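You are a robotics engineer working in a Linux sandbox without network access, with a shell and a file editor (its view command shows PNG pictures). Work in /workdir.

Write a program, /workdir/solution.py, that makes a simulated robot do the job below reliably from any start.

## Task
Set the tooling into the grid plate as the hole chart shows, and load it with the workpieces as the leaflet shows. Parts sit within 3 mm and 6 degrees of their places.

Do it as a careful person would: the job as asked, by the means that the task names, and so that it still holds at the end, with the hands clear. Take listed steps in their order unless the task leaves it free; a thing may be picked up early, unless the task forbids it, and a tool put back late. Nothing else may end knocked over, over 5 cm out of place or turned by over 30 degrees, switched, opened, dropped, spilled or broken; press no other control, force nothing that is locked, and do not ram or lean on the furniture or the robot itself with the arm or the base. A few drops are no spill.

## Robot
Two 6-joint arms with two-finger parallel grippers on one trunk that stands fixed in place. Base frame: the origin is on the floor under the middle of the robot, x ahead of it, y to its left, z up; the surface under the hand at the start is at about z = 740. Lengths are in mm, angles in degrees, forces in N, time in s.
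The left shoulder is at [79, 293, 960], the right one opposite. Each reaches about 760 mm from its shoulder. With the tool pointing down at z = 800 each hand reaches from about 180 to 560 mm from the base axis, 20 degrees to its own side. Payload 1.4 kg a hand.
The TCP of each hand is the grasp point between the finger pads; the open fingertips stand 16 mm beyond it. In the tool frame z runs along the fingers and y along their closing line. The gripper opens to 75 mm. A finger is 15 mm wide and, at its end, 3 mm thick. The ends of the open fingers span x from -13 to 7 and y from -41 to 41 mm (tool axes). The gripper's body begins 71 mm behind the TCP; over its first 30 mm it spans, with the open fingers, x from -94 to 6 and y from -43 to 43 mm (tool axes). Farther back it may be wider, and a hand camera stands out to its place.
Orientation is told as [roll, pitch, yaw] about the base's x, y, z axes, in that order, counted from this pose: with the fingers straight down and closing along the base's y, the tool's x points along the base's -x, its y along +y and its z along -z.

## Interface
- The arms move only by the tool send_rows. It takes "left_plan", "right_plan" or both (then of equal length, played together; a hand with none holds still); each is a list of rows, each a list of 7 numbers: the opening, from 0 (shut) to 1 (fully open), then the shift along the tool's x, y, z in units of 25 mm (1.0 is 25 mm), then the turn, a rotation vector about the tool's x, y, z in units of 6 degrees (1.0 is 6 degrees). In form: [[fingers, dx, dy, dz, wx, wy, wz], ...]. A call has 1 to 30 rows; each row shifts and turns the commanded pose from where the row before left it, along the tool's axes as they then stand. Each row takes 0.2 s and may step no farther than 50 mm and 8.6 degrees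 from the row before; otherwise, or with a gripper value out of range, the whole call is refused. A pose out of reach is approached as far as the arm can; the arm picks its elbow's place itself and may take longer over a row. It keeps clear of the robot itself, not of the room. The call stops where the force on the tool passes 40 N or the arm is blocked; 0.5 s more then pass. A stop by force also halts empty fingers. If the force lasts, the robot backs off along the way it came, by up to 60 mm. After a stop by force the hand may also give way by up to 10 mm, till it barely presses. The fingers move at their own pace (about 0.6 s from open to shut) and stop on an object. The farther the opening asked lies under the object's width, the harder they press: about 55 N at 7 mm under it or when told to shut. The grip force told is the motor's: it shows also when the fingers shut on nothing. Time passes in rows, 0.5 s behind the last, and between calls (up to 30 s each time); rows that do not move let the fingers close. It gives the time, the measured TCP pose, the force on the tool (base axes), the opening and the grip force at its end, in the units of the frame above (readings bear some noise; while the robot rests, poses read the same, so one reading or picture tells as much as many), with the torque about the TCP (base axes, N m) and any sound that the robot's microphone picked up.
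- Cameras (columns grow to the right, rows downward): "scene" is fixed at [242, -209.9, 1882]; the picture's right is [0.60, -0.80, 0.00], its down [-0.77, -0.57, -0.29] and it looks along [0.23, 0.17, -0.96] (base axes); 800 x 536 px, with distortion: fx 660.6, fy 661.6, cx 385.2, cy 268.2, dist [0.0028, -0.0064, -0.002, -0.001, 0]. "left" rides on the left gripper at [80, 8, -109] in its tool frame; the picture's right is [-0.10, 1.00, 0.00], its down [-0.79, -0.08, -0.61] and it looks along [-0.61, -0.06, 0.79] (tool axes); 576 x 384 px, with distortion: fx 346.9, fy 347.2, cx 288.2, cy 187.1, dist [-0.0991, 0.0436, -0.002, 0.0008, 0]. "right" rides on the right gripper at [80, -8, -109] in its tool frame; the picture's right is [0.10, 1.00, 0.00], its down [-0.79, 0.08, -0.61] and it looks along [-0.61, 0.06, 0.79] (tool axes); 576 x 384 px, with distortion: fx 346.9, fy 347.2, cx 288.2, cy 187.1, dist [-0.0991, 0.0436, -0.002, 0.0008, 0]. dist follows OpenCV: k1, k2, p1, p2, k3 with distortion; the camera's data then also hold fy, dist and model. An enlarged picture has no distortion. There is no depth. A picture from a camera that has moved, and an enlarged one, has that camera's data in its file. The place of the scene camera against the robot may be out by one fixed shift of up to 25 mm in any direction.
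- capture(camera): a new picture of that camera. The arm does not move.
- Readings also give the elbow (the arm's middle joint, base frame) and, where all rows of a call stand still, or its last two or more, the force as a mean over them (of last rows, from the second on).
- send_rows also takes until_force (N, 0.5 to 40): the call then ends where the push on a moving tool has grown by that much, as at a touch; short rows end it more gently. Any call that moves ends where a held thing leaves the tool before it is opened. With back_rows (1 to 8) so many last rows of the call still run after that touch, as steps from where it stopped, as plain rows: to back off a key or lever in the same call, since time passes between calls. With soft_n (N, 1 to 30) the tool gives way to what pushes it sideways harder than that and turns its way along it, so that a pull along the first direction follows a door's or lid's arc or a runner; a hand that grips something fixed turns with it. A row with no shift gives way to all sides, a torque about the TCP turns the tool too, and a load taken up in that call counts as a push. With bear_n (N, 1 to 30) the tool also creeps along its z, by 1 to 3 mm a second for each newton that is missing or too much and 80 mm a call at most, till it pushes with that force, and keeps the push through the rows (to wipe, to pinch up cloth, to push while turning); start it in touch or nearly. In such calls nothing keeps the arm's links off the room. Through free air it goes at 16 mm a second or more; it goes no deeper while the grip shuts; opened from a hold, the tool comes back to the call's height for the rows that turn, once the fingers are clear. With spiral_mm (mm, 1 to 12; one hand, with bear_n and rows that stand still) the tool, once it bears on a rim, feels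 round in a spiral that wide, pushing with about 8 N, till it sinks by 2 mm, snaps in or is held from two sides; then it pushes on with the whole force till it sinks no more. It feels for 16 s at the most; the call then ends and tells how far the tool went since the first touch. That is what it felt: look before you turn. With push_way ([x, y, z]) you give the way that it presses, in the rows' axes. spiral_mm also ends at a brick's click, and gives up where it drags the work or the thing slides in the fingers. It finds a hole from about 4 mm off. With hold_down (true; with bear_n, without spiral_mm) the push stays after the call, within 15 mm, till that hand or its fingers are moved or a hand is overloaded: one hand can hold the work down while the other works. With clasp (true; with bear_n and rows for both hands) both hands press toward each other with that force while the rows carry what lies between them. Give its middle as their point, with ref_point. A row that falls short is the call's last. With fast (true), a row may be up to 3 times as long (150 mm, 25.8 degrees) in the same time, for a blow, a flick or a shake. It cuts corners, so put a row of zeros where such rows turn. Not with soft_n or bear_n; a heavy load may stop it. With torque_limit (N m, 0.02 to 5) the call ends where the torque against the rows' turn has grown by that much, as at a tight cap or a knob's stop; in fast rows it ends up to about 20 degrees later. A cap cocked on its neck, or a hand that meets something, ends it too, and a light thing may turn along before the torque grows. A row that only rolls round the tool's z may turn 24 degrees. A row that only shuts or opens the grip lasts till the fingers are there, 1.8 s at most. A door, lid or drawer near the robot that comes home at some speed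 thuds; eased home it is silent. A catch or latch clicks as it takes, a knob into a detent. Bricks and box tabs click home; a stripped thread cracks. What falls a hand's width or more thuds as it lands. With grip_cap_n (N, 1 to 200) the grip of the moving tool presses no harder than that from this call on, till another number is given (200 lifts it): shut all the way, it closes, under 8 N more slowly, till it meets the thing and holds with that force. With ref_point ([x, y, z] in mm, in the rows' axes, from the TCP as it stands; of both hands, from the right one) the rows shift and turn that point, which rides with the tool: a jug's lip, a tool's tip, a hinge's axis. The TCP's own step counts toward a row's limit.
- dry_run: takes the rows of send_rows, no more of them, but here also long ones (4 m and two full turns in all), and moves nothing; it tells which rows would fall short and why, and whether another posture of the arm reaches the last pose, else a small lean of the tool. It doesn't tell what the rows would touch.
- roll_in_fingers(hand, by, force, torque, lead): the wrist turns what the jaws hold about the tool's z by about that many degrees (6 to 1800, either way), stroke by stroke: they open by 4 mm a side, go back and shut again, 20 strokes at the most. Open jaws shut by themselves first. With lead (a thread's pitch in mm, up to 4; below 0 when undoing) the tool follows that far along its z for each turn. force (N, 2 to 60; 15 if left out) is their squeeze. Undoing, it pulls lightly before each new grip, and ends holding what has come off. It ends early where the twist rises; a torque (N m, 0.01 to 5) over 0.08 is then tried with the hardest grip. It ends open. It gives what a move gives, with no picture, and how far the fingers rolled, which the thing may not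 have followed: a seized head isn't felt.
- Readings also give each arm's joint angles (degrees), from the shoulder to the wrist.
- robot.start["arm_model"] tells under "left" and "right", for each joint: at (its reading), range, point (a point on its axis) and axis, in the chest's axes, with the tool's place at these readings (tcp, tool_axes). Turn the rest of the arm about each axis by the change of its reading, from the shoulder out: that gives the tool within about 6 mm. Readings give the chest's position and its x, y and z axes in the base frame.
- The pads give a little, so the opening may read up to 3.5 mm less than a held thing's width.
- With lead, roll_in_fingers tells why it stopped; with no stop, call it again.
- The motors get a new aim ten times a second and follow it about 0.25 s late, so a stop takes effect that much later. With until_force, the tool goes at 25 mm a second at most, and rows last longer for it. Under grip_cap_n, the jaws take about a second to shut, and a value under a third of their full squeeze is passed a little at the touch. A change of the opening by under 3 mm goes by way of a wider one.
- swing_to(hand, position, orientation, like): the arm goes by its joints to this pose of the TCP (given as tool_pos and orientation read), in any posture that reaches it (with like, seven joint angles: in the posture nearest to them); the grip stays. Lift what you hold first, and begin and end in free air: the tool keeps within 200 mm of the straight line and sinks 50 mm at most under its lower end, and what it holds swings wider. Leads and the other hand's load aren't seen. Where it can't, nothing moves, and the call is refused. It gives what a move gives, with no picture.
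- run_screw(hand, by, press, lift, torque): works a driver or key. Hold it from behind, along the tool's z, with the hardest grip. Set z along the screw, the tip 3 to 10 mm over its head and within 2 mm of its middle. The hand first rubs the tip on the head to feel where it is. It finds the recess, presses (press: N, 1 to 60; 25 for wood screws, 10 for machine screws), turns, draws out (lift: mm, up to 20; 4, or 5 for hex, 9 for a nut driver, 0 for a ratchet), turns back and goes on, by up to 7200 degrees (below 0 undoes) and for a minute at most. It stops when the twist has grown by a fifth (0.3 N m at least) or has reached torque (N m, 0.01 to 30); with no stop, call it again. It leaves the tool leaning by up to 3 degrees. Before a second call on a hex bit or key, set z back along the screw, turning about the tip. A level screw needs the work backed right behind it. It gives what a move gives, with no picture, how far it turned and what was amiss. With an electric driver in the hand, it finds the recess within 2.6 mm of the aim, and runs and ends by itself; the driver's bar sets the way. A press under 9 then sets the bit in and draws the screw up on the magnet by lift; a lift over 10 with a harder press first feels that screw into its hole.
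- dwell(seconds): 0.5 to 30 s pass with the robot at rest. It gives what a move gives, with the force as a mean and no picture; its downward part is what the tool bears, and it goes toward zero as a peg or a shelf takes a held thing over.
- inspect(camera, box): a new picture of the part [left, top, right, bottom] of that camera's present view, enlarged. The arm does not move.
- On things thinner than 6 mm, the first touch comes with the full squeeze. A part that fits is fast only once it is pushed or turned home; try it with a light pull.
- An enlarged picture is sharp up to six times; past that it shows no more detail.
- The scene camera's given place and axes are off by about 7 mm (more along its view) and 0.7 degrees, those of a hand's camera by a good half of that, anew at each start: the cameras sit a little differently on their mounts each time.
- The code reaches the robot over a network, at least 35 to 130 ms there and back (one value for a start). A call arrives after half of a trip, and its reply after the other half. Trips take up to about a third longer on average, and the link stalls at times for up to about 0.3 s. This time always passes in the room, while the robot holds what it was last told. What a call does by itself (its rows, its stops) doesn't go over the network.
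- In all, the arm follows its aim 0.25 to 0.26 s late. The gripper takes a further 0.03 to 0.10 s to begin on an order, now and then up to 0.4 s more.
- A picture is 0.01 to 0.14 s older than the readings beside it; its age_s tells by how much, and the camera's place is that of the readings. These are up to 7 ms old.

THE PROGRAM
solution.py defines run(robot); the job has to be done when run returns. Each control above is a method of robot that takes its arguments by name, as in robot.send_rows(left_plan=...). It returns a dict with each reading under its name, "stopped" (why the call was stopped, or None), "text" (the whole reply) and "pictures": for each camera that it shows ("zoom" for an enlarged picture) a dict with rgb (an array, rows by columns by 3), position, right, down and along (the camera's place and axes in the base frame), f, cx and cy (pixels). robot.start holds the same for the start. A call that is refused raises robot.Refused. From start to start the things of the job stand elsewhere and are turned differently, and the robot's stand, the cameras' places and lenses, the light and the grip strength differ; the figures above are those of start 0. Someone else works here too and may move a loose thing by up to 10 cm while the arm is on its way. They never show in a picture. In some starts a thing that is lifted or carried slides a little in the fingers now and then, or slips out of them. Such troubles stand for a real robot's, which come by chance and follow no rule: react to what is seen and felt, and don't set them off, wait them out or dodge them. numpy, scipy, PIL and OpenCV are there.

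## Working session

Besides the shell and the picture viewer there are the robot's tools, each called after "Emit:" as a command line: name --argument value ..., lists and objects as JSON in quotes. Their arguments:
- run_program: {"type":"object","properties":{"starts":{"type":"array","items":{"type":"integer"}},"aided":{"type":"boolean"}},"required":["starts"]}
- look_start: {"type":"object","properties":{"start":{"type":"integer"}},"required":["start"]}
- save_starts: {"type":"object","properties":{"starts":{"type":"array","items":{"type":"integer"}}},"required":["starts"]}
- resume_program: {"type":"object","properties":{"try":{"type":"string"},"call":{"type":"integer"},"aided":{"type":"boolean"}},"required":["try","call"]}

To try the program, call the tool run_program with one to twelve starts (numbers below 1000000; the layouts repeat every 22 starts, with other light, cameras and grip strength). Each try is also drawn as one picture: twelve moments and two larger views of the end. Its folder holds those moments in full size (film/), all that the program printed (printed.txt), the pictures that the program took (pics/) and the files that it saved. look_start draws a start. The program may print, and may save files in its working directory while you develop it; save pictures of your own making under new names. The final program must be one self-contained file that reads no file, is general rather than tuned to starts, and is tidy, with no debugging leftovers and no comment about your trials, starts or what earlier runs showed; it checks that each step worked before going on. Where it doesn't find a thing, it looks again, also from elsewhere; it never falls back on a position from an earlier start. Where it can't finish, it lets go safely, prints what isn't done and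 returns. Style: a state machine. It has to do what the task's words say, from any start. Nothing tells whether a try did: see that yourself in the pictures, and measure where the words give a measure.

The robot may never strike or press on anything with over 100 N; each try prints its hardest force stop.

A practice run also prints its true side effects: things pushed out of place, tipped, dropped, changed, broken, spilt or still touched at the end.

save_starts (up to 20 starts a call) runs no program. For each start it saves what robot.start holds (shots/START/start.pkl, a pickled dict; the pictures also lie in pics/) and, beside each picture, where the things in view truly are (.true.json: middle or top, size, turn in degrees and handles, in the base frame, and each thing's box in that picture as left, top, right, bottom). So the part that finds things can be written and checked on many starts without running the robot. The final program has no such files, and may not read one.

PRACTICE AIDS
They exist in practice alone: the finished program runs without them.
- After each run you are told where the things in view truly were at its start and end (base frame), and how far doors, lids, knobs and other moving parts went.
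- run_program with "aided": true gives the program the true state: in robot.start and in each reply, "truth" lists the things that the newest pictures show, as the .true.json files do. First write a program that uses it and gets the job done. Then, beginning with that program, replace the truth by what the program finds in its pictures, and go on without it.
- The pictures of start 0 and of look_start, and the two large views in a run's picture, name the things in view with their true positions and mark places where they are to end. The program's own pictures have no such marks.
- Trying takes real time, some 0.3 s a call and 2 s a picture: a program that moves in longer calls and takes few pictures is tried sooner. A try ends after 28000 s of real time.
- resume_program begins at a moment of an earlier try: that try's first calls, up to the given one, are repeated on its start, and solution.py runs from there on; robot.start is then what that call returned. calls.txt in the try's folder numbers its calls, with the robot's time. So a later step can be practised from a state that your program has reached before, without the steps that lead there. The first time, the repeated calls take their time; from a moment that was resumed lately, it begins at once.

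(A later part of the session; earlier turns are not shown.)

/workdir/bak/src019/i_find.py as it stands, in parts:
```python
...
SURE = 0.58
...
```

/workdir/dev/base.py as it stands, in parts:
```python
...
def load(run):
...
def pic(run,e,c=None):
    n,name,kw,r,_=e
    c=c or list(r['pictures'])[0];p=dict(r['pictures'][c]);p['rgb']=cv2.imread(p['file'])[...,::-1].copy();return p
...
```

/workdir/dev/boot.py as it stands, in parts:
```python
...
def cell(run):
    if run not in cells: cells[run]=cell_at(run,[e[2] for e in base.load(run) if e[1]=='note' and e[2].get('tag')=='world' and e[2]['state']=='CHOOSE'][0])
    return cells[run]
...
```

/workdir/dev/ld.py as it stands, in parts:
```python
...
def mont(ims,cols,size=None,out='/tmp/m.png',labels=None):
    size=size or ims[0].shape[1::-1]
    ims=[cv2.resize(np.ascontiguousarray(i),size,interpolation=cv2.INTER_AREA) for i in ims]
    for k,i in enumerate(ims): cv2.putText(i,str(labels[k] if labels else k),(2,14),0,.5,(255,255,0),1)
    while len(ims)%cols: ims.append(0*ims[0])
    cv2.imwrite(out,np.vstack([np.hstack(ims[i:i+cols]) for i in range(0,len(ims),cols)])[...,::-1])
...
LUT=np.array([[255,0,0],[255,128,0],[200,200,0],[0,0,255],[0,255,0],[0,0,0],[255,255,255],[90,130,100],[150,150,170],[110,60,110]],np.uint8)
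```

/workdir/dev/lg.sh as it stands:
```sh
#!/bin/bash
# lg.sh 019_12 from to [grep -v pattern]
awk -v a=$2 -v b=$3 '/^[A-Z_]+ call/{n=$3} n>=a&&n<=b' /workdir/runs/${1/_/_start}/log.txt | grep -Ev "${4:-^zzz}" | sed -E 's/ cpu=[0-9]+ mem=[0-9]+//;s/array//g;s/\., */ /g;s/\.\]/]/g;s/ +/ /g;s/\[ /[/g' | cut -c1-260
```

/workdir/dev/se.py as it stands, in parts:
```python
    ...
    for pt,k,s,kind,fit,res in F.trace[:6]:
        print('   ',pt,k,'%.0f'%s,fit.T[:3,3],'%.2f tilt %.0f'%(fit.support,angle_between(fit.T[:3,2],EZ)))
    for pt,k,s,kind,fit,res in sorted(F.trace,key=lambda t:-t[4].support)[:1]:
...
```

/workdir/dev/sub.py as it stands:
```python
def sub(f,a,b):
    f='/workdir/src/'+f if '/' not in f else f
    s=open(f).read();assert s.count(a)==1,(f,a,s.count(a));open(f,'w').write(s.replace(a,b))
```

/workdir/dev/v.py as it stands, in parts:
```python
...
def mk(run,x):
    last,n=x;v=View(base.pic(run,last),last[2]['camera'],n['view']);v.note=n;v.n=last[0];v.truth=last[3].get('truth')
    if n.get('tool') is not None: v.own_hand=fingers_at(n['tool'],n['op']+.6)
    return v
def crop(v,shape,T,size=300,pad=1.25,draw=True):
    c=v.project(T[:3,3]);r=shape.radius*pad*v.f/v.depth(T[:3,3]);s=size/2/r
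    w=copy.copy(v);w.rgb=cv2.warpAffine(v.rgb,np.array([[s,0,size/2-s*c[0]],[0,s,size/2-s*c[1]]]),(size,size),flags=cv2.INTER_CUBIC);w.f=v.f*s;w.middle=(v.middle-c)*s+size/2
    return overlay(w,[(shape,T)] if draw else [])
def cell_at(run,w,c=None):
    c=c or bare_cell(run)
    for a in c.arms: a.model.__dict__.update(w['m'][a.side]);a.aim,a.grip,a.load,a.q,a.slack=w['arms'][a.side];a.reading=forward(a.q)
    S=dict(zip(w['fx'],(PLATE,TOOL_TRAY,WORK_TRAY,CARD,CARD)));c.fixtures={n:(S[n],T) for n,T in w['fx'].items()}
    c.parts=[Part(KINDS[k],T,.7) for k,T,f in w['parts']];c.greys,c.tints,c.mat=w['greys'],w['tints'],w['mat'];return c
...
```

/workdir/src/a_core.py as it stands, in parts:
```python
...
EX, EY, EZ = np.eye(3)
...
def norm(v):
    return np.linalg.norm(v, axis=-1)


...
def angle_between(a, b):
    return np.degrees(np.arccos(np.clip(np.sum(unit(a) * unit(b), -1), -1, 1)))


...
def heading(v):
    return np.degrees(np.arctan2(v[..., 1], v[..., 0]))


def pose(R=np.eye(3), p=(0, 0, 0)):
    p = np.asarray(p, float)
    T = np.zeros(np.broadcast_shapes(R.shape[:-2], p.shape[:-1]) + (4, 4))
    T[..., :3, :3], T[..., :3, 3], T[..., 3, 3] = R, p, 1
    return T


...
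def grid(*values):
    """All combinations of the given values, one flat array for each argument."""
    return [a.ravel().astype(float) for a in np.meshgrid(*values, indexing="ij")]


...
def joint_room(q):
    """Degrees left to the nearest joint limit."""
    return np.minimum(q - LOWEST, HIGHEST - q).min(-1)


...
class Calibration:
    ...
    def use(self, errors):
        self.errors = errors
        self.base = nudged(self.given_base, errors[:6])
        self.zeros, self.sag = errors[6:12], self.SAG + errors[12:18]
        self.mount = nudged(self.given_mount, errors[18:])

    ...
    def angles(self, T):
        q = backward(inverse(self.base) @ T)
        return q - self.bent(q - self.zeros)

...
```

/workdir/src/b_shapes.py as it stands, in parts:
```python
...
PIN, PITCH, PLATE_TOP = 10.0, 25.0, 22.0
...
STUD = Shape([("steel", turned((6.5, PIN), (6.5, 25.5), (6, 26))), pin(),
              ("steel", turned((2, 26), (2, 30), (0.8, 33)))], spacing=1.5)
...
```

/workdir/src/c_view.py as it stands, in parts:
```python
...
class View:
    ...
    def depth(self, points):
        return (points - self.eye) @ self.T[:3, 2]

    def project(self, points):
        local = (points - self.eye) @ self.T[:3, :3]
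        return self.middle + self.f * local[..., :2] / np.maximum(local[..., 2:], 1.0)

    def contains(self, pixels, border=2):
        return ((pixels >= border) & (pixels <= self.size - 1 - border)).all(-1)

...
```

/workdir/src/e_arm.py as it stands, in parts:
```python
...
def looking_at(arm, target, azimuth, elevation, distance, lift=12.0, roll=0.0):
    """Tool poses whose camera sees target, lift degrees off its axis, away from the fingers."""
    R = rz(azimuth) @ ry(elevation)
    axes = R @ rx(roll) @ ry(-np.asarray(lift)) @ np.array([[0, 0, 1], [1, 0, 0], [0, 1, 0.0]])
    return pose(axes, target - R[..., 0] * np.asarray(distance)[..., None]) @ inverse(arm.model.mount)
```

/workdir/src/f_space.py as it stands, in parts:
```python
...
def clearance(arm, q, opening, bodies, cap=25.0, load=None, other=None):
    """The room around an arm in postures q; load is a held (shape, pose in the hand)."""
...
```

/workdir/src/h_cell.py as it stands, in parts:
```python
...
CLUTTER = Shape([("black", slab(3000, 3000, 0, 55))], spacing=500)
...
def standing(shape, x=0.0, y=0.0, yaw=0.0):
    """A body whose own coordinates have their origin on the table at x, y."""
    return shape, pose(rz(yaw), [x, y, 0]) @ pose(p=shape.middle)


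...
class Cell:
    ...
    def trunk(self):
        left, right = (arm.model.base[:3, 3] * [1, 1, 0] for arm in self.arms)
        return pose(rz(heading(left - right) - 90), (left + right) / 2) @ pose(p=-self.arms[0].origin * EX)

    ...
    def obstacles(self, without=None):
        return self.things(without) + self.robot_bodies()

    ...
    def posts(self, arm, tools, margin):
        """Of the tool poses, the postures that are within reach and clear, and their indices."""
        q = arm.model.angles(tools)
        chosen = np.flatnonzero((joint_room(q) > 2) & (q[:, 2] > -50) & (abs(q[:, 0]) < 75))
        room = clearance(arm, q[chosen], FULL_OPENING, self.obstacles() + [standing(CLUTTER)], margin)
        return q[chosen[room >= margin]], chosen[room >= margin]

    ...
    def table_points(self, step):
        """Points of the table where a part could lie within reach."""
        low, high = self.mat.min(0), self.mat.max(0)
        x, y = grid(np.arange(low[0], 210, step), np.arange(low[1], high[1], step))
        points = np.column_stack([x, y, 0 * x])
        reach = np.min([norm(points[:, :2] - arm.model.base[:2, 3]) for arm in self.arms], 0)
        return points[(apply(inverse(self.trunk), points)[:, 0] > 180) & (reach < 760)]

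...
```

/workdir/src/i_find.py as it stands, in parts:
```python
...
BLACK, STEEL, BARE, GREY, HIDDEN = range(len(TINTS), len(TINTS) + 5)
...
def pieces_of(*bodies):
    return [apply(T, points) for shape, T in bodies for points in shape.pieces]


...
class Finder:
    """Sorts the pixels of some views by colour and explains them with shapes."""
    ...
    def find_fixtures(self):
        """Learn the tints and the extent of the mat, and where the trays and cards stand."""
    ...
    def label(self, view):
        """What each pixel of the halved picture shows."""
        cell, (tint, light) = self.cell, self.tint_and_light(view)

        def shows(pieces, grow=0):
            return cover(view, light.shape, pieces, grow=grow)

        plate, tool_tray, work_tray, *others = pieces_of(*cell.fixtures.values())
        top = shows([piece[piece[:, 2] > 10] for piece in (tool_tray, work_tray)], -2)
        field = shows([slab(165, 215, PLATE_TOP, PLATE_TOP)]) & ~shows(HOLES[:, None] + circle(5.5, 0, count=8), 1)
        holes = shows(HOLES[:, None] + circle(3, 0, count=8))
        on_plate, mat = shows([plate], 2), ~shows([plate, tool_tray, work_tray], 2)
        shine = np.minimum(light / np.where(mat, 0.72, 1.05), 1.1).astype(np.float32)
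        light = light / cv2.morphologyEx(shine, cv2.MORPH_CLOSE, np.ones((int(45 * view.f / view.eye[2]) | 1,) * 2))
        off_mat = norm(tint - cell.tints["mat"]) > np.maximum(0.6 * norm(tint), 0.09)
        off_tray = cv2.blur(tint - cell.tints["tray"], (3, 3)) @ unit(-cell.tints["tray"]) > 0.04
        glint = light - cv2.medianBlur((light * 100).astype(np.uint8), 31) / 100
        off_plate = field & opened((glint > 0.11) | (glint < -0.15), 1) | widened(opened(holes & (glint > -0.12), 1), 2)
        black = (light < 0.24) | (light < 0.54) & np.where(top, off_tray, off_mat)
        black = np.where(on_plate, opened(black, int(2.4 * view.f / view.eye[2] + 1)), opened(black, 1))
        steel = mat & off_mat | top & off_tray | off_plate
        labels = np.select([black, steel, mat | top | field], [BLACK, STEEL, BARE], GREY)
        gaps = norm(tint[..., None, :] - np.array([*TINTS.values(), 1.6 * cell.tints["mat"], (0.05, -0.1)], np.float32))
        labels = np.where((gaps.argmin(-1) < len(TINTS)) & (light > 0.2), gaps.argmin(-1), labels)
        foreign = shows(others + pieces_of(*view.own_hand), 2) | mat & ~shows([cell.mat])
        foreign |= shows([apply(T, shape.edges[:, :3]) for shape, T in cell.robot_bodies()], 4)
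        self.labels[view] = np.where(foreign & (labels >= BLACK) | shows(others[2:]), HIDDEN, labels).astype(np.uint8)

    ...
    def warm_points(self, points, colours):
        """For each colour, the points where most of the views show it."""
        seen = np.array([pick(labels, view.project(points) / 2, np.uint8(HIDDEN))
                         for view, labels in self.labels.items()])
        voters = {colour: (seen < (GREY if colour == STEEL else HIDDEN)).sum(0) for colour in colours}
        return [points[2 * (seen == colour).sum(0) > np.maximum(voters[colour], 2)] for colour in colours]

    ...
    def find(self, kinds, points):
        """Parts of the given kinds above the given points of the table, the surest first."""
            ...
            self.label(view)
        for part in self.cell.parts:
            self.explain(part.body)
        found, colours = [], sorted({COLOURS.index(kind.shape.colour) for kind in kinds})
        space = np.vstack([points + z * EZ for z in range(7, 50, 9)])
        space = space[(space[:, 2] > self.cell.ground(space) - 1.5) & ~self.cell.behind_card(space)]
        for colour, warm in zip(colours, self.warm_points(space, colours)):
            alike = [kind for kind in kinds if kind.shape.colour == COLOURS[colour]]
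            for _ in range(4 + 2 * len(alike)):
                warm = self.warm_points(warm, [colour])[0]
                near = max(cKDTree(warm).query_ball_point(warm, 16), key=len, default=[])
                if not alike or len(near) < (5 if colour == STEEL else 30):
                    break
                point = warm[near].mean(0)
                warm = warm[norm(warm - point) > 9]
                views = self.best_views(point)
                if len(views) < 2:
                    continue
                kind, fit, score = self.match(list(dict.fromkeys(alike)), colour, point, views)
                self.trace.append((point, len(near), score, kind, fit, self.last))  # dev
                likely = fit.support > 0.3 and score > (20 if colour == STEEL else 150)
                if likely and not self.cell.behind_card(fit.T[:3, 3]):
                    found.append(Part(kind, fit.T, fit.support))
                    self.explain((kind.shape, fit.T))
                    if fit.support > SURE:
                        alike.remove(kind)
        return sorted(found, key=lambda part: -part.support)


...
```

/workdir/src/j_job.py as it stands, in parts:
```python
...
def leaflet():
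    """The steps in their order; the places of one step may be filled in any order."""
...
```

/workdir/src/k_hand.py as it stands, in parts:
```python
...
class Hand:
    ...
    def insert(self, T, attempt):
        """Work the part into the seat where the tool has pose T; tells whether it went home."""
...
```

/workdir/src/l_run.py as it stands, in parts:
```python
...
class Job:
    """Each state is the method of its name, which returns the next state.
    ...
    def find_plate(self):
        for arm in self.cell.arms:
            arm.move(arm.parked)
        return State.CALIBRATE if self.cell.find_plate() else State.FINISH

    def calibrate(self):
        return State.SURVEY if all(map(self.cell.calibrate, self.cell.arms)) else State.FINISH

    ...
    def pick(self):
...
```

```bash
cd /workdir && cat dev/v.py | head -50; ls runs/032_start272/pics | head -20
```

```text
"""v.py run tag kindsubstr [from] [count] : montage of the views behind notes"""
import sys;sys.path.insert(0,'/workdir/dev')
from ld import *
from l_run import *
import glob,time
REC.say=lambda *a:None
def events(run):
    L=base.load(run);V=[];last=None;world=None
    for e in L:
        if e[1]=='inspect': last=e
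        if e[1]=='note':
            n=e[2]
            if 'view' in n: V.append((last,n))
            elif n.get('tag')=='world': world=n
            elif n.get('tag') in('measured','held','shown','sight'): yield e[0],n,V[len(V)-n.get('views',1):],world
def mk(run,x):
    last,n=x;v=View(base.pic(run,last),last[2]['camera'],n['view']);v.note=n;v.n=last[0];v.truth=last[3].get('truth')
    if n.get('tool') is not None: v.own_hand=fingers_at(n['tool'],n['op']+.6)
    return v
def crop(v,shape,T,size=300,pad=1.25,draw=True):
    c=v.project(T[:3,3]);r=shape.radius*pad*v.f/v.depth(T[:3,3]);s=size/2/r
    w=copy.copy(v);w.rgb=cv2.warpAffine(v.rgb,np.array([[s,0,size/2-s*c[0]],[0,s,size/2-s*c[1]]]),(size,size),flags=cv2.INTER_CUBIC);w.f=v.f*s;w.middle=(v.middle-c)*s+size/2
    return overlay(w,[(shape,T)] if draw else [])
def cell_at(run,w,c=None):
    c=c or bare_cell(run)
    for a in c.arms: a.model.__dict__.update(w['m'][a.side]);a.aim,a.grip,a.load,a.q,a.slack=w['arms'][a.side];a.reading=forward(a.q)
    S=dict(zip(w['fx'],(PLATE,TOOL_TRAY,WORK_TRAY,CARD,CARD)));c.fixtures={n:(S[n],T) for n,T in w['fx'].items()}
    c.parts=[Part(KINDS[k],T,.7) for k,T,f in w['parts']];c.greys,c.tints,c.mat=w['greys'],w['tints'],w['mat'];return c
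def bare_cell(run):
    class Rb: start=dict(pickle.load(open(run+'/log.pkl','rb'))[3]);Refused=KeyError
    return Cell(Rb)
if __name__=='__main__':
    ims=[];lab=[];draw='-n' not in sys.argv
    for a in sys.argv[1:]:
        if a=='-n': continue
        r,tag,k,*rest=a.split(':');frm,cnt=[int(x) for x in rest]+[0,99][len(rest):];run='runs/'+r.replace('_','_start')
        for n,note,V,_ in events(run):
            if n>=frm and note['tag'].startswith(tag) and k in note['k']+'$' and cnt>0:
                cnt-=1
                for x in V[:3]: v=mk(run,x);ims.append(crop(v,KINDS[note['k']].shape,note['T'],draw=draw));lab.append('%s %d'%(note['tag'][0],v.n))
    mont(ims[:24],6 if len(ims)>12 else 4,(240,240) if len(ims)>12 else None,labels=lab)
000_left.json
000_left.png
000_right.json
000_right.png
000_scene.json
000_scene.png
004_zoom.json
004_zoom.png
005_zoom.json
005_zoom.png
006_zoom.json
006_zoom.png
009_zoom.json
009_zoom.png
011_zoom.json
011_zoom.png
013_zoom.json
013_zoom.png
```

```bash
cd /workdir && cat dev/base.py | head -30; cat > dev/replay.py <<'E'
"""replay.py : a robot that answers from a log"""
import sys;sys.path.insert(0,'/workdir/dev')
from v import *
np.set_printoptions(precision=1,suppress=True,linewidth=200)
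class Replay:
    Refused=KeyError
    def __init__(s,run):
        s.run=run;s.L=[e for e in base.load(run) if e[1]!='note'];s.i=1;s.start=dict(s.L[0][3])
        for c,p in s.start['pictures'].items(): p['rgb']=cv2.imread(f'{run}/pics/000_{c}.png')[...,::-1]
    def __getattr__(s,name):
        def f(**kw):
            e=s.L[s.i];s.i+=1;assert e[1]==name,(e[1],name)
            r=dict(e[3])
            if name=='inspect': r['pictures']={'zoom':base.pic(s.run,e)}
            return r
        return f
E
cat > /tmp/t2.py <<'E'
import sys;sys.path.insert(0,'/workdir/dev')
from replay import *
j=Job(Replay('runs/032_start272'));print(j.find_plate());c=j.cell;arm=c.arms[0]
print(arm.model.base[:3,3],c.trunk[:3,3])
try: j.calibrate()
except ValueError as x: print(x)
print(len(arm.model.samples),arm.model.errors)
for q,cam,w in arm.model.samples: print(q,cam[:3,3])
azimuth, elevation, distance, lift, roll = grid(range(-110, 111, 10), range(35, 76, 10),(200, 260, 320, 400, 480), (5, 14), (-30, 0, 30))
for e in (arm.model.errors,0*arm.model.errors):
  arm.model.use(e)
  tools = looking_at(arm, PLATE_TOP * EZ, azimuth, elevation, distance, lift, roll)
  q=arm.model.angles(tools);ok=(joint_room(q) > 2) & (q[:, 2] > -50) & (abs(q[:, 0]) < 75);print(ok.sum(),[len(c.posts(arm,tools,m)[0]) for m in (45,35,25,10)])
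  for b in c.obstacles()+[standing(CLUTTER)]: print(b[1][:3,3],(clearance(arm,q[ok],75,[b],45)>=45).sum(),clearance(arm,q[ok],75,[b],45).max())
E
python /tmp/t2.py; cat src/f_space.py
```

```text
import numpy as np, cv2, pickle, time
from scipy.spatial.transform import Rotation
np.set_printoptions(precision=2,suppress=True,linewidth=200)
def rot(v): return cv2.Rodrigues(np.asarray(v,float))[0]
def rvec(R): return Rotation.from_matrix(R).as_rotvec()
def pose(R,p):
    T=np.eye(4);T[:3,:3]=R;T[:3,3]=p;return T
def inv(T): return pose(T[:3,:3].T,-T[:3,:3].T@T[:3,3])
DOWN=np.diag([-1.,1,-1])
def Rz(d): return rot([0,0,np.radians(d)])
def Ry(d): return rot([0,np.radians(d),0])
def Rx(d): return rot([np.radians(d),0,0])
def toolR(yaw,tilt,roll=0): return Rz(yaw)@Ry(-tilt)@DOWN@Rz(roll)
SG={'left':1,'right':-1}
Q0=np.array([0,0,90,90,90,0.])
LO=np.array([-148,-88,2,-88,2,-118.]);HI=np.array([173,118,175,88,178,118.])
def chain(h):
    s=SG[h]
    P=np.array([[60,300*s,-40.9],[80,300*s,0],[80,300*s,264],[325,300*s,324.05],[364.5,300*s,250],[325,300*s,214.7]])+[0,0,959.9]
    A=np.array([[0,0,-s],[0,1,0],[0,1,0],[0,1,0],[s,0,0],[0,0,s]],float)
    return P,A,pose(DOWN,[281,300*s,83.73+959.9])
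def fk(h,q,full=False):
    P,A,M=chain(h);T=np.eye(4);ps=[];ax=[]
    for p,a,d in zip(P,A,np.radians(q-Q0)):
        ps.append(T[:3,:3]@p+T[:3,3]);ax.append(T[:3,:3]@a)
        R=rot(a*d);T=T@pose(R,p-R@p)
    return (T@M,np.array(ps),np.array(ax)) if full else T@M
def ik(h,T,q=None,n=40):
    q=np.array([0,20,90,60,90,0.]) if q is None else np.array(q,float)
    for i in range(n):
State.CALIBRATE
[-514.7  431.6  219.9] [-575.3  131.7    0. ]
attempt to get argmax of an empty sequence
3 [ 15.1   1.8 -15.   -1.   -1.   -0.3  -0.   -0.1  -1.6   6.7   0.7   3.1   0.    0.1  -0.   -0.1  -0.1   0.   -6.3   2.5   4.6  -0.    0.3  -0.1]
[-38.9   8.9   6.  -46.1   0.1   5.1] [-298.1  260.4  297.3]
[-30.8  37.1 -48.7 -12.3 -10.1 -24.6] [-178.5  288.5  360.1]
[-18.3  18.8  -4.5 -48.6 -22.4 -77.3] [-72.9 379.6 296.1]
255 [0, 94, 189, 238]
[ 0.  0. 13.] 241 45.0
[  0.  272.    8.5] 251 45.0
[   0. -272.   10.] 251 45.0
[179.4 230.  138.2] 251 45.0
[ 179.4 -230.   138.2] 251 45.0
[-527.7  133.   122.5] 0 43.181915
[-567.7  134.1  350. ] 204 45.0
[ 0.   0.  27.5] 213 45.0
216 [89, 154, 188, 208]
[ 0.  0. 13.] 205 45.0
[  0.  272.    8.5] 216 45.0
[   0. -272.   10.] 216 45.0
[179.4 230.  138.2] 216 45.0
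[ 179.4 -230.   138.2] 216 45.0
[-535.3  131.6  122.5] 119 45.0
[-575.3  131.7  350. ] 172 45.0
[ 0.   0.  27.5] 185 45.0
from d_fit import *  # dev
from e_arm import *  # dev
# ------------------------------------------------------------------- free space


def hand_balls():
    """Balls that fill a hand, as rows of x, y, z, radius and the finger's side (or 0)."""
    balls, levels = [], [-54, -30, -11, 16]
    for z in (14.6, 11, 7, 2, -4, -11, -19, -28, -38, -50):
        radius, back = np.interp(z, levels, [12.5, 7.5, 3.8, 1.4]), np.interp(z, levels, [-94, -48, -29.5, -5])
        count = 1 + int(np.ceil((6.8 - back - 2 * radius) / (5 + radius)))
        balls += [[x, side * radius, z, radius, side] for side in (-1, 1)
                  for x in np.linspace(back + 1.2 * radius, 6.8 - radius, count)]
    balls += [[x, y, -77, 15, 0] for x in (-82, -57, -31, -6) for y in (-30, 0, 30)]
    balls += [[-44, 0, z, 32, 0] for z in (-105, -140, -172)]
    balls += [[x, 0, -122, 9, 0] for x in (5, 25, 45, 65)]
    balls = np.array(balls + [[-85, 0, -95, 16, 0], [87, -8, -118, 11, 0], [87, 8, -118, 11, 0]], float)
    balls[:, 3] += 0.03 * norm(balls[:, :3] - 14 * EZ)
    return balls


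HAND_BALLS = hand_balls()
FINGERTIPS = HAND_BALLS[HAND_BALLS[:, 2] > -25]


def placed_balls(T, points, radius):
    points = apply(T, points)
    return np.concatenate([points, np.broadcast_to(radius, points.shape[:-1])[..., None]], -1)


def hand_at(tool, opening, balls=HAND_BALLS):
    return placed_balls(tool, balls[:, :3] + balls[:, 4:] * opening / 2 * EY, balls[:, 3])


def links_at(arm, q):
    """Balls around the arm's links, from the wrist to the shoulder."""
    _, p, axes = chain(q + arm.model.zeros)
    shoulder, elbow, wrist, hand = (p[..., k, :] for k in range(1, 5))
    points = [hand + 62 * axes[..., 4, :], wrist + 35 * axes[..., 4, :], *np.linspace(wrist, elbow, 6),
              *np.linspace(elbow, shoulder, 6)[1:-1]]
    return placed_balls(arm.model.base, np.stack(points, -2), np.repeat([46, 55], [4, 8]))


def gaps_to(bodies, balls, cap, table=True):
    """Each ball's distance, up to cap, from the table and from the (shape, pose) bodies."""
    flat = np.ascontiguousarray(balls.reshape(-1, 4).T, np.float32)
    low, high = flat[:3] - flat[3], flat[:2] + flat[3]
    gaps = np.minimum(low[2], cap) if table else np.full_like(low[2], cap)
    for shape, T in bodies:
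        corners = apply(T, shape.corners)
        first, last = (corners.min(0) - cap).tolist(), (corners.max(0) + cap).tolist()
        near = np.flatnonzero((low[2] < last[2]) & (low[0] < last[0]) & (low[1] < last[1])
                              & (high[0] > first[0]) & (high[1] > first[1]))
        if len(near):
            local = (flat[:3, near].T - T[:3, 3]) @ T[:3, :3]
            gaps[near] = np.minimum(gaps[near], shape.distances(local).min(1) - flat[3, near])
    return gaps.reshape(balls.shape[:-1])


def gap_between(balls, others):
    """The least distance between two sets of balls."""
    a, b = balls[..., :3], np.swapaxes(others[..., :3], -1, -2)
    squares = (a * a).sum(-1, keepdims=True) - 2 * a @ b + (b * b).sum(-2, keepdims=True)
    return (np.sqrt(abs(squares)) - balls[..., 3:] - others[..., None, :, 3]).min((-1, -2))


def clearance(arm, q, opening, bodies, cap=25.0, load=None, other=None):
    """The room around an arm in postures q; load is a held (shape, pose in the hand)."""
    tool, links = arm.model.tool(q), links_at(arm, q)
    hand = hand_at(tool, opening)
    balls = [hand, links]
    if load is not None:
        points = load[0].edges[::len(load[0].edges) // 60, :3]
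        balls.append(placed_balls(tool @ load[1], points, 1.0))
    balls = np.concatenate(balls, -2)
    room = gaps_to(bodies, balls, cap).min(-1)
    room = np.where(gap_between(hand[..., -3:, :], links) > 8, room, -1.0)
    if other is not None:
        obstacle = np.vstack([hand_at(other.tool, other.opening)[::-2], links_at(other, other.q)])
        room = np.minimum(room, gap_between(balls, obstacle) - 12)
    return room


def route(arm, goal, groups, load=None):
    """Waypoints that take the arm to the posture goal clear of each group of bodies, or None."""
    start = arm.commanded
    ends = arm.model.tool(np.array([start, goal]))

    def room(q):
        return np.array([clearance(arm, q, arm.opening, bodies, 33, load, arm.rig.other(arm)) for bodies in groups])

    def risk(a, b):
        """How many of three ever narrower margins a line misses; they widen with the distance from the ends."""
        line = np.linspace(a, b, int(3 + (abs(b - a) * [2, 2, 2, 1, 1, 1]).max() / 3))
        marks = HAND_BALLS[[0, -1], :3]
        gone = norm(apply(arm.model.tool(line), marks)[:, None] - apply(ends, marks)).min(-1)
        along = room(line)
        return sum((along < np.minimum((np.minimum(at_ends, near) - give + 0.12 * gone).min(-1), far)).any()
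                   for near, give, far in ((24, 1.5, 32), (10, 1.5, 20), (10, 8.5, 13)))

    def vias(q, T):
        above = arm.model.angles(shifted(T, np.outer([45, 100], EZ)))
        lifted = q - np.outer([0, 7, 16, 30], [0, 1, 0, 0, 0, 0])
        folded = [[q[0], *arm.parked[1:4], *q[4:] * share] for share in (1, 0)]
        options = np.vstack([lifted, above, folded, [q[0], 0, -10, -40, 0, 0]])
        return [via for via in options if (via == q).all() or joint_room(via) > -1]

    def length(*postures):
        return sum((abs(b - a) * [1.5, 1.5, 1.2, 1, 1, 0.8]).max() for a, b in itertools.pairwise(postures))

    at_ends = room(np.array([start, goal]))[:, None]
    first = [(via, risk(start, via)) for via in vias(start, ends[0])]
    last = [(via, risk(via, goal)) for via in vias(goal, ends[1])]
    for bearable in range(3):
        pairs = [(a, b) for a, risk_a in first for b, risk_b in last if max(risk_a, risk_b) <= bearable]
        for a, b in sorted(pairs, key=lambda pair: length(start, *pair, goal)):
            if risk(a, b) <= bearable:
                REC.say("  route risk", bearable) if bearable else 0  # dev
                return [q for before, q in itertools.pairwise([start, a, b, goal]) if (q != before).any()] or [goal]
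    return None
```

```bash
cd /workdir && cat runs/0[23]*/log.txt | grep -a "^calibrated" | sort | uniq -c | sort -k4n | tr '\n' ';'; echo; cat runs/0[23]*/log.txt | grep -a "^CALIBRATE" | awk '{print $3}' | sort -n | uniq -c | head -8| tr '\n' ';'; cat > /tmp/t3.py <<'E'
import sys;sys.path.insert(0,'/workdir/dev')
from replay import *
E=[]
for run in sorted(glob.glob('runs/02[6-9]*')+glob.glob('runs/03*')):
    f=open(run+'/log.pkl','rb')
    try:
        while 1:
            e=pickle.load(f)
            if e[1]=='note' and e[2].get('tag')=='world': break
    except EOFError: continue
    E+=[e[2]['m'][s]['errors'] for s in('left','right')]
E=np.array(E);print();print(E.mean(0));print(E.std(0));print(abs(E).max(0))
E
python /tmp/t3.py; dev/lg.sh 032_275 0 1000 "glide\|settle\|align\|sight\|hold\|approach\|target\|^P\|^CA\|^VE\|shown\|^EX\|plan\|INSERT" | cut -c1-200 | head -70
```

```text
    194 calibrated 12 12;      2 calibrated 12 13;
     88 3;      2 4;      8 5;      1 13;      1 15;      1 16;      1 17;      1 19;
[ 2.6  1.5 -0.1 -0.1 -0.9  0.2  0.   0.4  0.1 -0.5 -0.5  0.6  0.  -0.  -0.   0.   0.1  0.  -0.6 -0.1  0.8 -0.  -0.1 -0. ]
[14.7 13.1  2.   0.2  0.3  0.5  0.1  0.3  0.4  2.4  1.3  2.   0.   0.   0.   0.1  0.1  0.   3.6  2.3  4.5  0.3  0.2  0.1]
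[43.9 35.5  7.   0.7  1.6  1.3  0.1  1.4  1.   5.9  3.1  6.   0.   0.1  0.   0.2  0.3  0.  10.6  5.4 11.7  0.7  0.6  0.1]
FIND_PLATE call 0 t=0 
CALIBRATE call 3 t=6 
calibrated 12 12
calibrated 12 12
SURVEY call 52 t=97 
 found blue knob [104. -420. 8] 0.82
 found black ring [43. -439. 4] 0.82
 found nameplate [1. -312. 20] 0.82
 found brass ring [96. -271. 18] 0.81
 found mandrel [134. 43. 17] 0.81
 found vee block [-58. 487. 18] 0.80
 found knob nest [-176. 125. 11] 0.80
 found mandrel [-161. 280. 17] 0.80
 found orange knob [-74. -173. 21] 0.79
 found vee block [-155. 425. 17] 0.79
 found stud [10. 429. 16] 0.72
 found stud [-21. 438. 17] 0.72
 found stud [-195. 78. 16] 0.71
 found shaft [-139. -77. 10] 0.66
 found green knob [56. -137. 11] 0.56
 measure green knob 0.45/0.62 [55.39 -135.4 11.6 ] [-0.99 1.46 1.07] tilt 88 2
 found stud [179. 448. 5] 0.45
 measure stud 0.28/0.26 [180.9 449.04 5.75] [2.17 1.33 0.85] tilt 90 2
SURVEY call 174 t=228 
 found stud [182. 451. 9] 0.37
 measure stud 0.27/0.28 [185.13 449.03 4.02] [3.38 -2.29 -4.56] tilt 85 2
CHOOSE call 279 t=330 
EXAMINE call 279 t=330 vee block at A5-A7
 measure vee block 0.82/0.24 [-156.71 425.98 16.76] [-1.34 0.78 0.16] tilt 0 2
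PLAN call 283 t=342 vee block at A5-A7
 plan 0.8 [('left', ([50 100 30]), ([20 23 49 -103 11 15]), ([-21 55 -15 -70 12 17]))] [0.81]
PICK call 283 t=342 vee block at A5-A7
 settle [2.76 -0.14 1.48] load 0.0 +0.1
 sight 0.83 [-0.56 -0.04 -0.19] 1 q3 48
 align -1.21
 glide [-0.07 -0.46 -0.42] [-0.13 0.18 -0.01] [0. 0.6 1.7]
 opening 19.7 of 20
 glide [-0.26 0.11 3.42] [0.14 -0.33 -0.11] [2.6 -0.3 -4.9]
CARRY call 291 t=356 vee block at A5-A7
 hold 0.79 (first 0.78) [0.31 -0.67 -0.17 -0.32 -0.54 0.39] opening 19.7
 target [50. 100. 30] True 0.8
PUT call 294 t=362 vee block at A5-A7
 hold 0.81 (first 0.81) [0.05 -0.02 0.03 -0.04 0.11 0.01] opening 19.7
 approach cost -2.4 way 1, reverse -1.0
 settle [0.2 -1.4 2.93] load 2.8 +0.3
 sight 0.86 [-1.41 0. -0.78] 1 q3 2
 align -0.64
 sight 0.86 [-1.44 0.48 -0.82] 1 q3 2
 align -0.52
 sight 0.86 [-1.47 0.42 -0.76] 1 q3 2
 align -0.45
 glide [-3.44 0.52 -0.46] [0.41 0.67 0.16] [-1.2 0.8 2.7]
 glide [0.49 0.75 -4.44] [0.21 -0.08 0.14] [5.9 -1.7 -1. ]
 glide [-1.87 1.02 -3.19] [0.47 0.04 -0.25] [-2.1 2.7 -1.4]
 glide [-1.48 0.48 0.1 ] [0.56 0.09 -0.44] [2.3 0.4 4.5]
 INSERT vee block 0 rise 0.1 [-21. 55. -15. -70. 12. 16] True
 glide [-3.99 -0.05 -5.67] [0.29 0.76 0. ] [-0.2 0.2 -1.1]
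VERIFY call 308 t=380 vee block at A5-A7
 shown vee block at A5-A7 0.85 [0.99 -0.11 -0.13 0.08 -0.27 -0.34]
CHOOSE call 309 t=380 vee block at A5-A7
EXAMINE call 309 t=380 vee block at D5-D7
 measure vee block 0.82/0.30 [-59.47 487.34 17.97] [-1.53 0.4 0.42] tilt 0 2
PLAN call 313 t=387 vee block at D5-D7
 plan 1.4 [('left', ([50 25 30]), ([15 50 -3 -55 41 71]), ([-30 59 -20 -73 19 22]))] [1.42]
PICK call 313 t=387 vee block at D5-D7
 settle [1.87 -2.39 2.17] load 0.0 +0.1
 sight 0.83 [0.12 -0.93 -0.43] 1 q3 -4
 align -1.90
 sight 0.83 [-0.56 -0.07 -0.59] 1 q3 -4
 align -1.36
```

```bash
cd /workdir && grep -a -A4 "^SURVEY\|^STOP" runs/032_start275/log.txt | tail -32 | cut -c1-200; cat dev/sv.py
```

```text
SURVEY call 52 t=97 cpu=6 mem=116 
  found blue knob [ 104. -420.    8.] 0.82
  found black ring [  43. -439.    4.] 0.82
  found nameplate [   1. -312.   20.] 0.82
  found brass ring [  96. -271.   18.] 0.81
--
SURVEY call 174 t=228 cpu=30 mem=226 
  found stud [182. 451.   9.] 0.37
  measure stud 0.27/0.28 [185.13 449.03   4.02] [ 3.38 -2.29 -4.56] tilt 85 2
CHOOSE call 279 t=330 cpu=42 mem=249 
EXAMINE call 279 t=330 cpu=47 mem=330 vee block at A5-A7
--
STOP ['put', 'insert', 'glide', 'play'] stopped in row 2 (left hand): the force on the tool passed its limit at 40 N (the readings are from after the stop); the commanded pose is now the measured one 
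RECOVER call 333 t=419 cpu=51 mem=330 vee block at D5-D7
  glide [-0.98 -0.51  0.65] [ 0.01  0.21 -0.09] [ 3.6 -1.7 -4.6]
CARRY call 336 t=423 cpu=51 mem=330 vee block at D5-D7
  hold 0.80 (first 0.80) [-0.06 -0.01  0.05 -0.07  0.3   0.05] opening 19.7
--
SURVEY call 453 t=594 cpu=68 mem=330 stud at D2
  found stud [183. 446.   5.] 0.50
  measure stud 0.30/0.23 [183.57 448.76   3.28] [ 0.61  2.42 -1.57] tilt 92 2
CHOOSE call 567 t=704 cpu=79 mem=330 stud at D2
SURVEY call 567 t=704 cpu=79 mem=330 stud at D2
  found stud [173. 447.  24.] 0.33
  measure stud 0.25/0.23 [176.9  447.14   5.99] [  3.77   0.33 -17.82] tilt 91 2
CHOOSE call 675 t=805 cpu=89 mem=330 stud at D2
SURVEY call 675 t=805 cpu=89 mem=330 stud at D2
  found stud [-142.   39.   16.] 0.76
  found stud [181. 450.   5.] 0.39
CHOOSE call 776 t=893 cpu=98 mem=330 stud at D2
EXAMINE call 776 t=893 cpu=100 mem=358 stud at D2
"""sv.py runs... : replay first survey, compare with the logged finds"""
import sys;sys.path.insert(0,'/workdir/dev')
from v import *
for r in sys.argv[1:]:
    run='runs/'+r.replace('_','_start');L=base.load(run);t=time.time()
    i=[k for k,e in enumerate(L) if e[1]=='note' and e[2].get('state')=='SURVEY'][0];w=L[i][2];c=cell_at(run,w);V=[]
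    for e in L[i+1:]:
        if e[1]=='inspect':
            last=e
            if e[2]['box'][1]!=0 or e[2]['box'][3]!=200: break
        if e[1]=='note' and 'view' in e[2]: V.append(mk(run,(last,e[2])))
    ref=[e[2] for e in L if e[1]=='note' and e[2].get('state')=='CHOOSE'][0]['parts']
    F=Finder(c,V);F.find_fixtures();P=F.find([p.kind for s in leaflet() for p in s],c.table_points(4))
    print(r,len(ref),len(P),'missed',[(k,T[:3,3].round()) for k,T,f in ref if not any(p.kind.name==k and norm(p.T[:3,3]-T[:3,3])<8 for p in P)],
      'extra',[(p.kind.name,p.T[:3,3].round(),round(p.support,2)) for p in P if not any(p.kind.name==k and norm(p.T[:3,3]-T[:3,3])<8 for k,T,f in ref)],'%.0fs'%(time.time()-t),flush=True)
```

```bash
cd /workdir && cat > dev/miss.py <<'E'
"""miss.py run_start:call:x,y : labels of the survey views around a point"""
import sys;sys.path.insert(0,'/workdir/dev')
from v import *
np.set_printoptions(precision=1,suppress=True,linewidth=200)
def survey_at(r,n):
    run='runs/'+r.replace('_','_start');L=base.load(run)
    i=[k for k,e in enumerate(L) if e[1]=='note' and e[2].get('state') in('SEARCH','SURVEY') and e[0]>=n][0];w=L[i][2];c=cell_at(run,w);V=[]
    for e in L[i+1:]:
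        if e[1]=='inspect':
            last=e
            if e[2]['box'][1]!=0 or e[2]['box'][3]!=200: break
        if e[1]=='note' and 'view' in e[2]: V.append(mk(run,(last,e[2])))
    F=Finder(c,V)
    if not c.tints: F.find_fixtures()
    return c,F
if __name__=='__main__':
  ims=[]
  for a in sys.argv[1:]:
    r,n,xy=a.split(':');c,F=survey_at(r,int(n));p=np.array([*map(float,xy.split(',')),16.5])
    for v in F.views: F.label(v)
    print(a,c.tints,c.greys)
    pts=c.table_points(4);pts=pts[norm(pts-p*[1,1,0])<20];sp=np.vstack([pts+z*EZ for z in range(7,50,9)]);print(len(F.warm_points(sp,[STEEL])[0]))
    vs=[v for v in F.views if v.depth(p)>0 and v.contains(v.project(p))];print(len(vs),[int(pick(F.labels[v],v.project(p)/2,9)) for v in vs])
    for v in (vs*8)[:8]:
        u=copy.copy(v);u.rgb=cv2.resize(LUT[F.labels[v]],None,fx=2,fy=2,interpolation=0);ims+=[crop(x,STUD,pose(p=p),150,2.5,False) for x in (v,u)]
  mont(ims,8)
E
python dev/miss.py 032_275:0:-142,39 030_254:0:-86,133
```

```text
032_275:0:-142,39 {'mat': array([-0.2, -0.1]), 'tray': array([ 0. , -0.1])} {'left': array([182.8, 184.5, 186.2], dtype=float32), 'right': array([187.5, 192.5, 194.5], dtype=float32)}
14
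6 [6, 7, 7, 7, 7, 6]
030_254:0:-86,133 {'mat': array([-0.2, -0.2]), 'tray': array([ 0. , -0.1])} {'left': array([151.5, 149.8, 147.8], dtype=float32), 'right': array([143.2, 147.2, 148.2], dtype=float32)}
18
13 [5, 9, 9, 6, 7, 8, 5, 5, 6, 6, 6, 8, 8]
```

View /tmp/m.png

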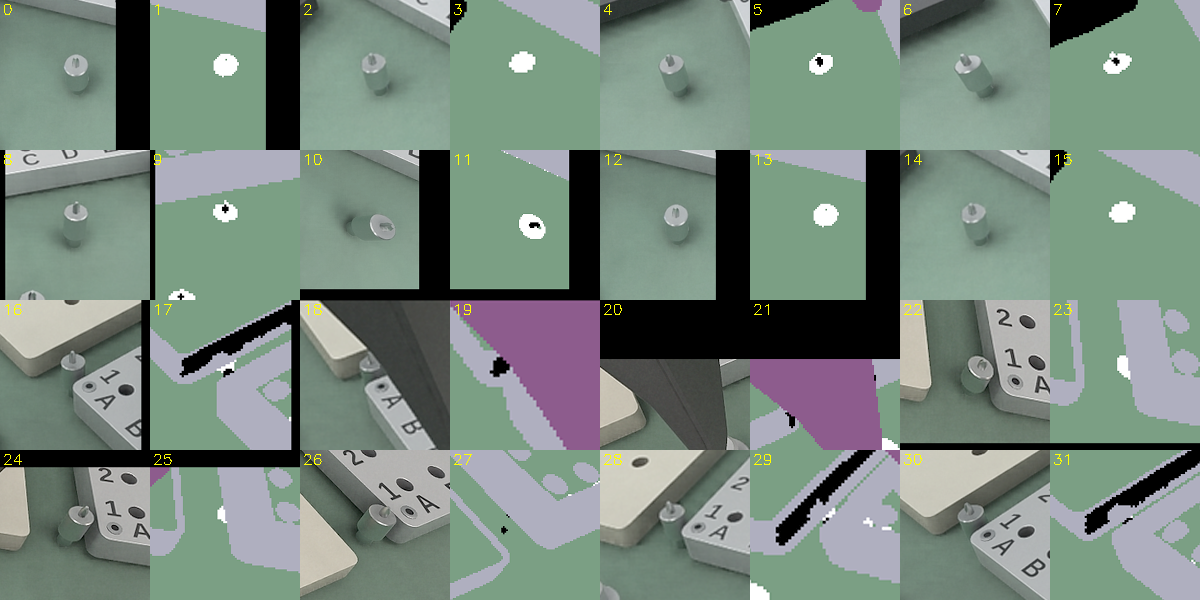

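```bash
cd /workdir && cat > dev/trace.py <<'E'
import sys;sys.path.insert(0,'/workdir/dev')
from miss import *
for a in sys.argv[1:]:
    r,n=a.split(':');c,F=survey_at(r,int(n));t=time.time()
    want=collections.Counter(p.kind for s in leaflet() for p in s);miss=list((want-collections.Counter(p.kind for p in c.parts)).elements())
    P=F.find(miss,c.table_points(4));print(a,len(P),'%.0fs'%(time.time()-t),[(n,T[:2,3].round().tolist(),round(heading(T[:3,0]))) for n,(s,T) in list(c.fixtures.items())[3:]])
    for pt,k,s,kind,fit,res in F.trace:
        if kind.shape.colour=='steel': print('   ',pt,k,'%.0f'%s,kind.name,fit.T[:3,3],'%.2f tilt %.0f'%(fit.support,angle_between(fit.T[:3,2],EZ)))
E
python dev/trace.py 032_275:0 032_275:174 030_254:0
```

```text
032_275:0 16 13s [('chart', [251.0, 229.0], 2), ('leaflet', [256.0, -212.0], 3)]
    [135.   44.8  15.9] 121 979 mandrel [133.5  43.2  16.7] 0.81 tilt 0
    [-160.5  281.1   16.2] 117 806 mandrel [-161.3  280.2   17.2] 0.80 tilt 0
    [-133.   -67.    16.3] 99 1418 shaft [-139.5  -75.9   10.9] 0.66 tilt 90
    [168.  447.3  15. ] 28 306 stud [182.9 451.4  14.9] 0.32 tilt 33
    [ 10.8 429.2  24.2] 22 84 stud [ 10.1 428.7  16. ] 0.71 tilt 0
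    [-20.1 438.1  24. ] 18 66 stud [-20.6 437.9  17. ] 0.73 tilt 0
    [-196.5   76.2   27.4] 15 71 stud [-195.2   78.1   15.8] 0.71 tilt 0
032_275:174 2 5s [('chart', [251.0, 229.0], 2), ('leaflet', [256.0, -212.0], 3)]
    [166.8 445.8  25.2] 74 320 stud [184.6 452.   14.9] 0.32 tilt 34
    [196.6 453.1  37.9] 35 292 stud [208.4 455.2  45.4] 0.23 tilt 35
    [-142.7   39.3   27.2] 12 63 stud [-141.4   38.9   16.1] 0.74 tilt 0
030_254:0 15 14s [('chart', [252.0, 256.0], -3), ('leaflet', [259.0, -235.0], -2)]
    [-155.5  133.2   16.2] 118 783 mandrel [-154.9  132.5   17.2] 0.81 tilt 0
    [ -0.1 485.5  16. ] 118 911 mandrel [ -1.9 484.9  17. ] 0.82 tilt 0
    [ -63.9 -431.9   24.7] 104 1381 shaft [ -47.8 -435.5   11.1] 0.70 tilt 90
    [-22.5 425.8  25.3] 26 86 stud [-22.6 424.9  16.6] 0.76 tilt 0
    [-226.2  275.    25. ] 20 94 stud [-225.9  275.6   16. ] 0.76 tilt 1
    [121.   93.6  25.9] 20 75 stud [122.3  93.2  16. ] 0.71 tilt 0
    [-85.4 132.8  23.9] 17 7 stud [-86.3 132.7  17.4] 0.76 tilt 0
    [206.   40.3  14.5] 6 254 stud [222.4  45.6   9. ] 0.33 tilt 76
```

```bash
cd /workdir && sed -i 's/150,2.5,False/150,float(__import__("os").environ.get("PAD",2.5)),False/' dev/miss.py && PAD=7 python dev/miss.py 032_275:0:178,448 032_275:453:178,448
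```

```text
032_275:0:178,448 {'mat': array([-0.2, -0.1]), 'tray': array([ 0. , -0.1])} {'left': array([182.8, 184.5, 186.2], dtype=float32), 'right': array([187.5, 192.5, 194.5], dtype=float32)}
102
4 [6, 6, 9, 6]
032_275:453:178,448 {'mat': array([-0.2, -0.1]), 'tray': array([ 0. , -0.1])} {'left': array([182.8, 184.5, 186.2], dtype=float32), 'right': array([187.5, 192.5, 194.5], dtype=float32)}
157
4 [6, 9, 6, 6]
```

View /tmp/m.png

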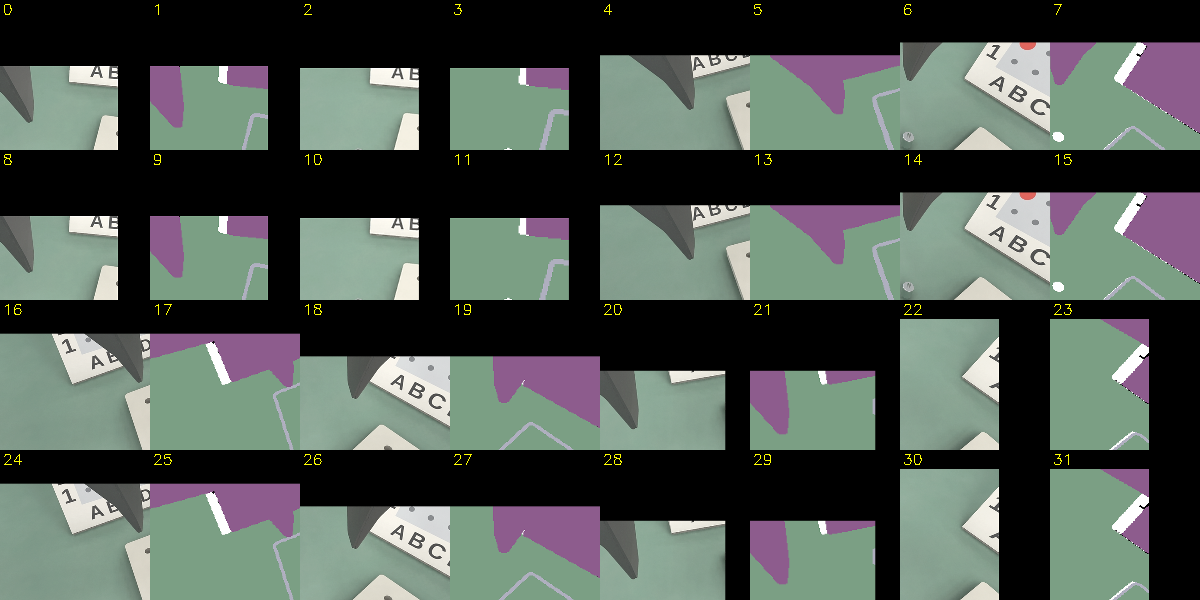

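```bash
cd /workdir && grep -n "SURE =" src/*.py; python - <<'E'
import sys;sys.path.insert(0,'dev')
from sub import sub
sub('i_find.py','''        foreign = shows(others + pieces_of(*view.own_hand), 2) | mat & ~shows([cell.mat])
''','''        beside_cards = [card + aside * EY for card in others[2:] for aside in (-20, 20)]
        foreign = shows(others + beside_cards + pieces_of(*view.own_hand), 2) | mat & ~shows([cell.mat])
''')
sub('i_find.py','for _ in range(4 + 2 * len(alike)):','for _ in range(10 + 2 * len(alike)):')
sub('i_find.py','likely = fit.support > 0.3 and score > (20 if colour == STEEL else 150)','likely = fit.support > (0.3 if score > (20 if colour == STEEL else 150) else SURE + 0.1)')
sub('i_find.py','''                if len(views) < 2:
''','''                if len(views) < 2:
                    print("few views", point, len(near))  # dev
''')
E
python dev/trace.py 032_275:0 032_275:174 032_275:453 032_275:567 030_254:0
```

```text
src/d_fit.py:4:SURE = 0.58
032_275:0 16 10s [('chart', [251.0, 229.0], 2), ('leaflet', [256.0, -212.0], 3)]
    [135.   44.8  15.9] 121 955 mandrel [133.5  43.2  16.7] 0.81 tilt 0
    [-160.5  281.1   16.2] 117 806 mandrel [-161.3  280.2   17.2] 0.80 tilt 0
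    [-133.   -67.    16.3] 99 1418 shaft [-139.5  -75.9   10.9] 0.66 tilt 90
    [ 10.8 429.2  24.2] 22 84 stud [ 10.1 428.7  16. ] 0.71 tilt 0
    [-20.1 438.1  24. ] 18 66 stud [-20.6 437.9  17. ] 0.73 tilt 0
    [-196.5   76.2   27.4] 15 71 stud [-195.2   78.1   15.8] 0.71 tilt 0
    [-141.3   38.4   24.4] 14 72 stud [-141.9   38.8   15.7] 0.76 tilt 0
032_275:174 1 3s [('chart', [251.0, 229.0], 2), ('leaflet', [256.0, -212.0], 3)]
    [-142.7   39.3   27.2] 12 63 stud [-141.4   38.9   16.1] 0.74 tilt 0
032_275:453 2 5s [('chart', [251.0, 229.0], 2), ('leaflet', [256.0, -212.0], 3)]
    [58.4 74.6 35.8] 20 27 stud [66.8 74.7 36.4] 0.33 tilt 49
    [-141.    39.8   22.8] 16 83 stud [-142.1   38.8   15.9] 0.76 tilt 0
032_275:567 1 3s [('chart', [251.0, 229.0], 2), ('leaflet', [256.0, -212.0], 3)]
    [-141.9   38.9   25.5] 17 80 stud [-141.8   38.4   16.6] 0.75 tilt 0
030_254:0 16 13s [('chart', [252.0, 256.0], -3), ('leaflet', [259.0, -235.0], -2)]
    [-155.5  133.2   16.2] 118 783 mandrel [-154.9  132.5   17.2] 0.81 tilt 0
    [ -0.1 485.5  16. ] 118 911 mandrel [ -1.9 484.9  17. ] 0.82 tilt 0
    [ -63.9 -431.9   24.7] 104 1381 shaft [ -47.8 -435.5   11.1] 0.70 tilt 90
    [-22.5 425.8  25.3] 26 86 stud [-22.6 424.9  16.6] 0.76 tilt 0
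    [-226.2  275.    25. ] 20 94 stud [-225.9  275.6   16. ] 0.76 tilt 1
    [121.   93.6  25.9] 20 75 stud [122.3  93.2  16. ] 0.71 tilt 0
    [-85.4 132.8  23.9] 17 7 stud [-86.3 132.7  17.4] 0.76 tilt 0
```

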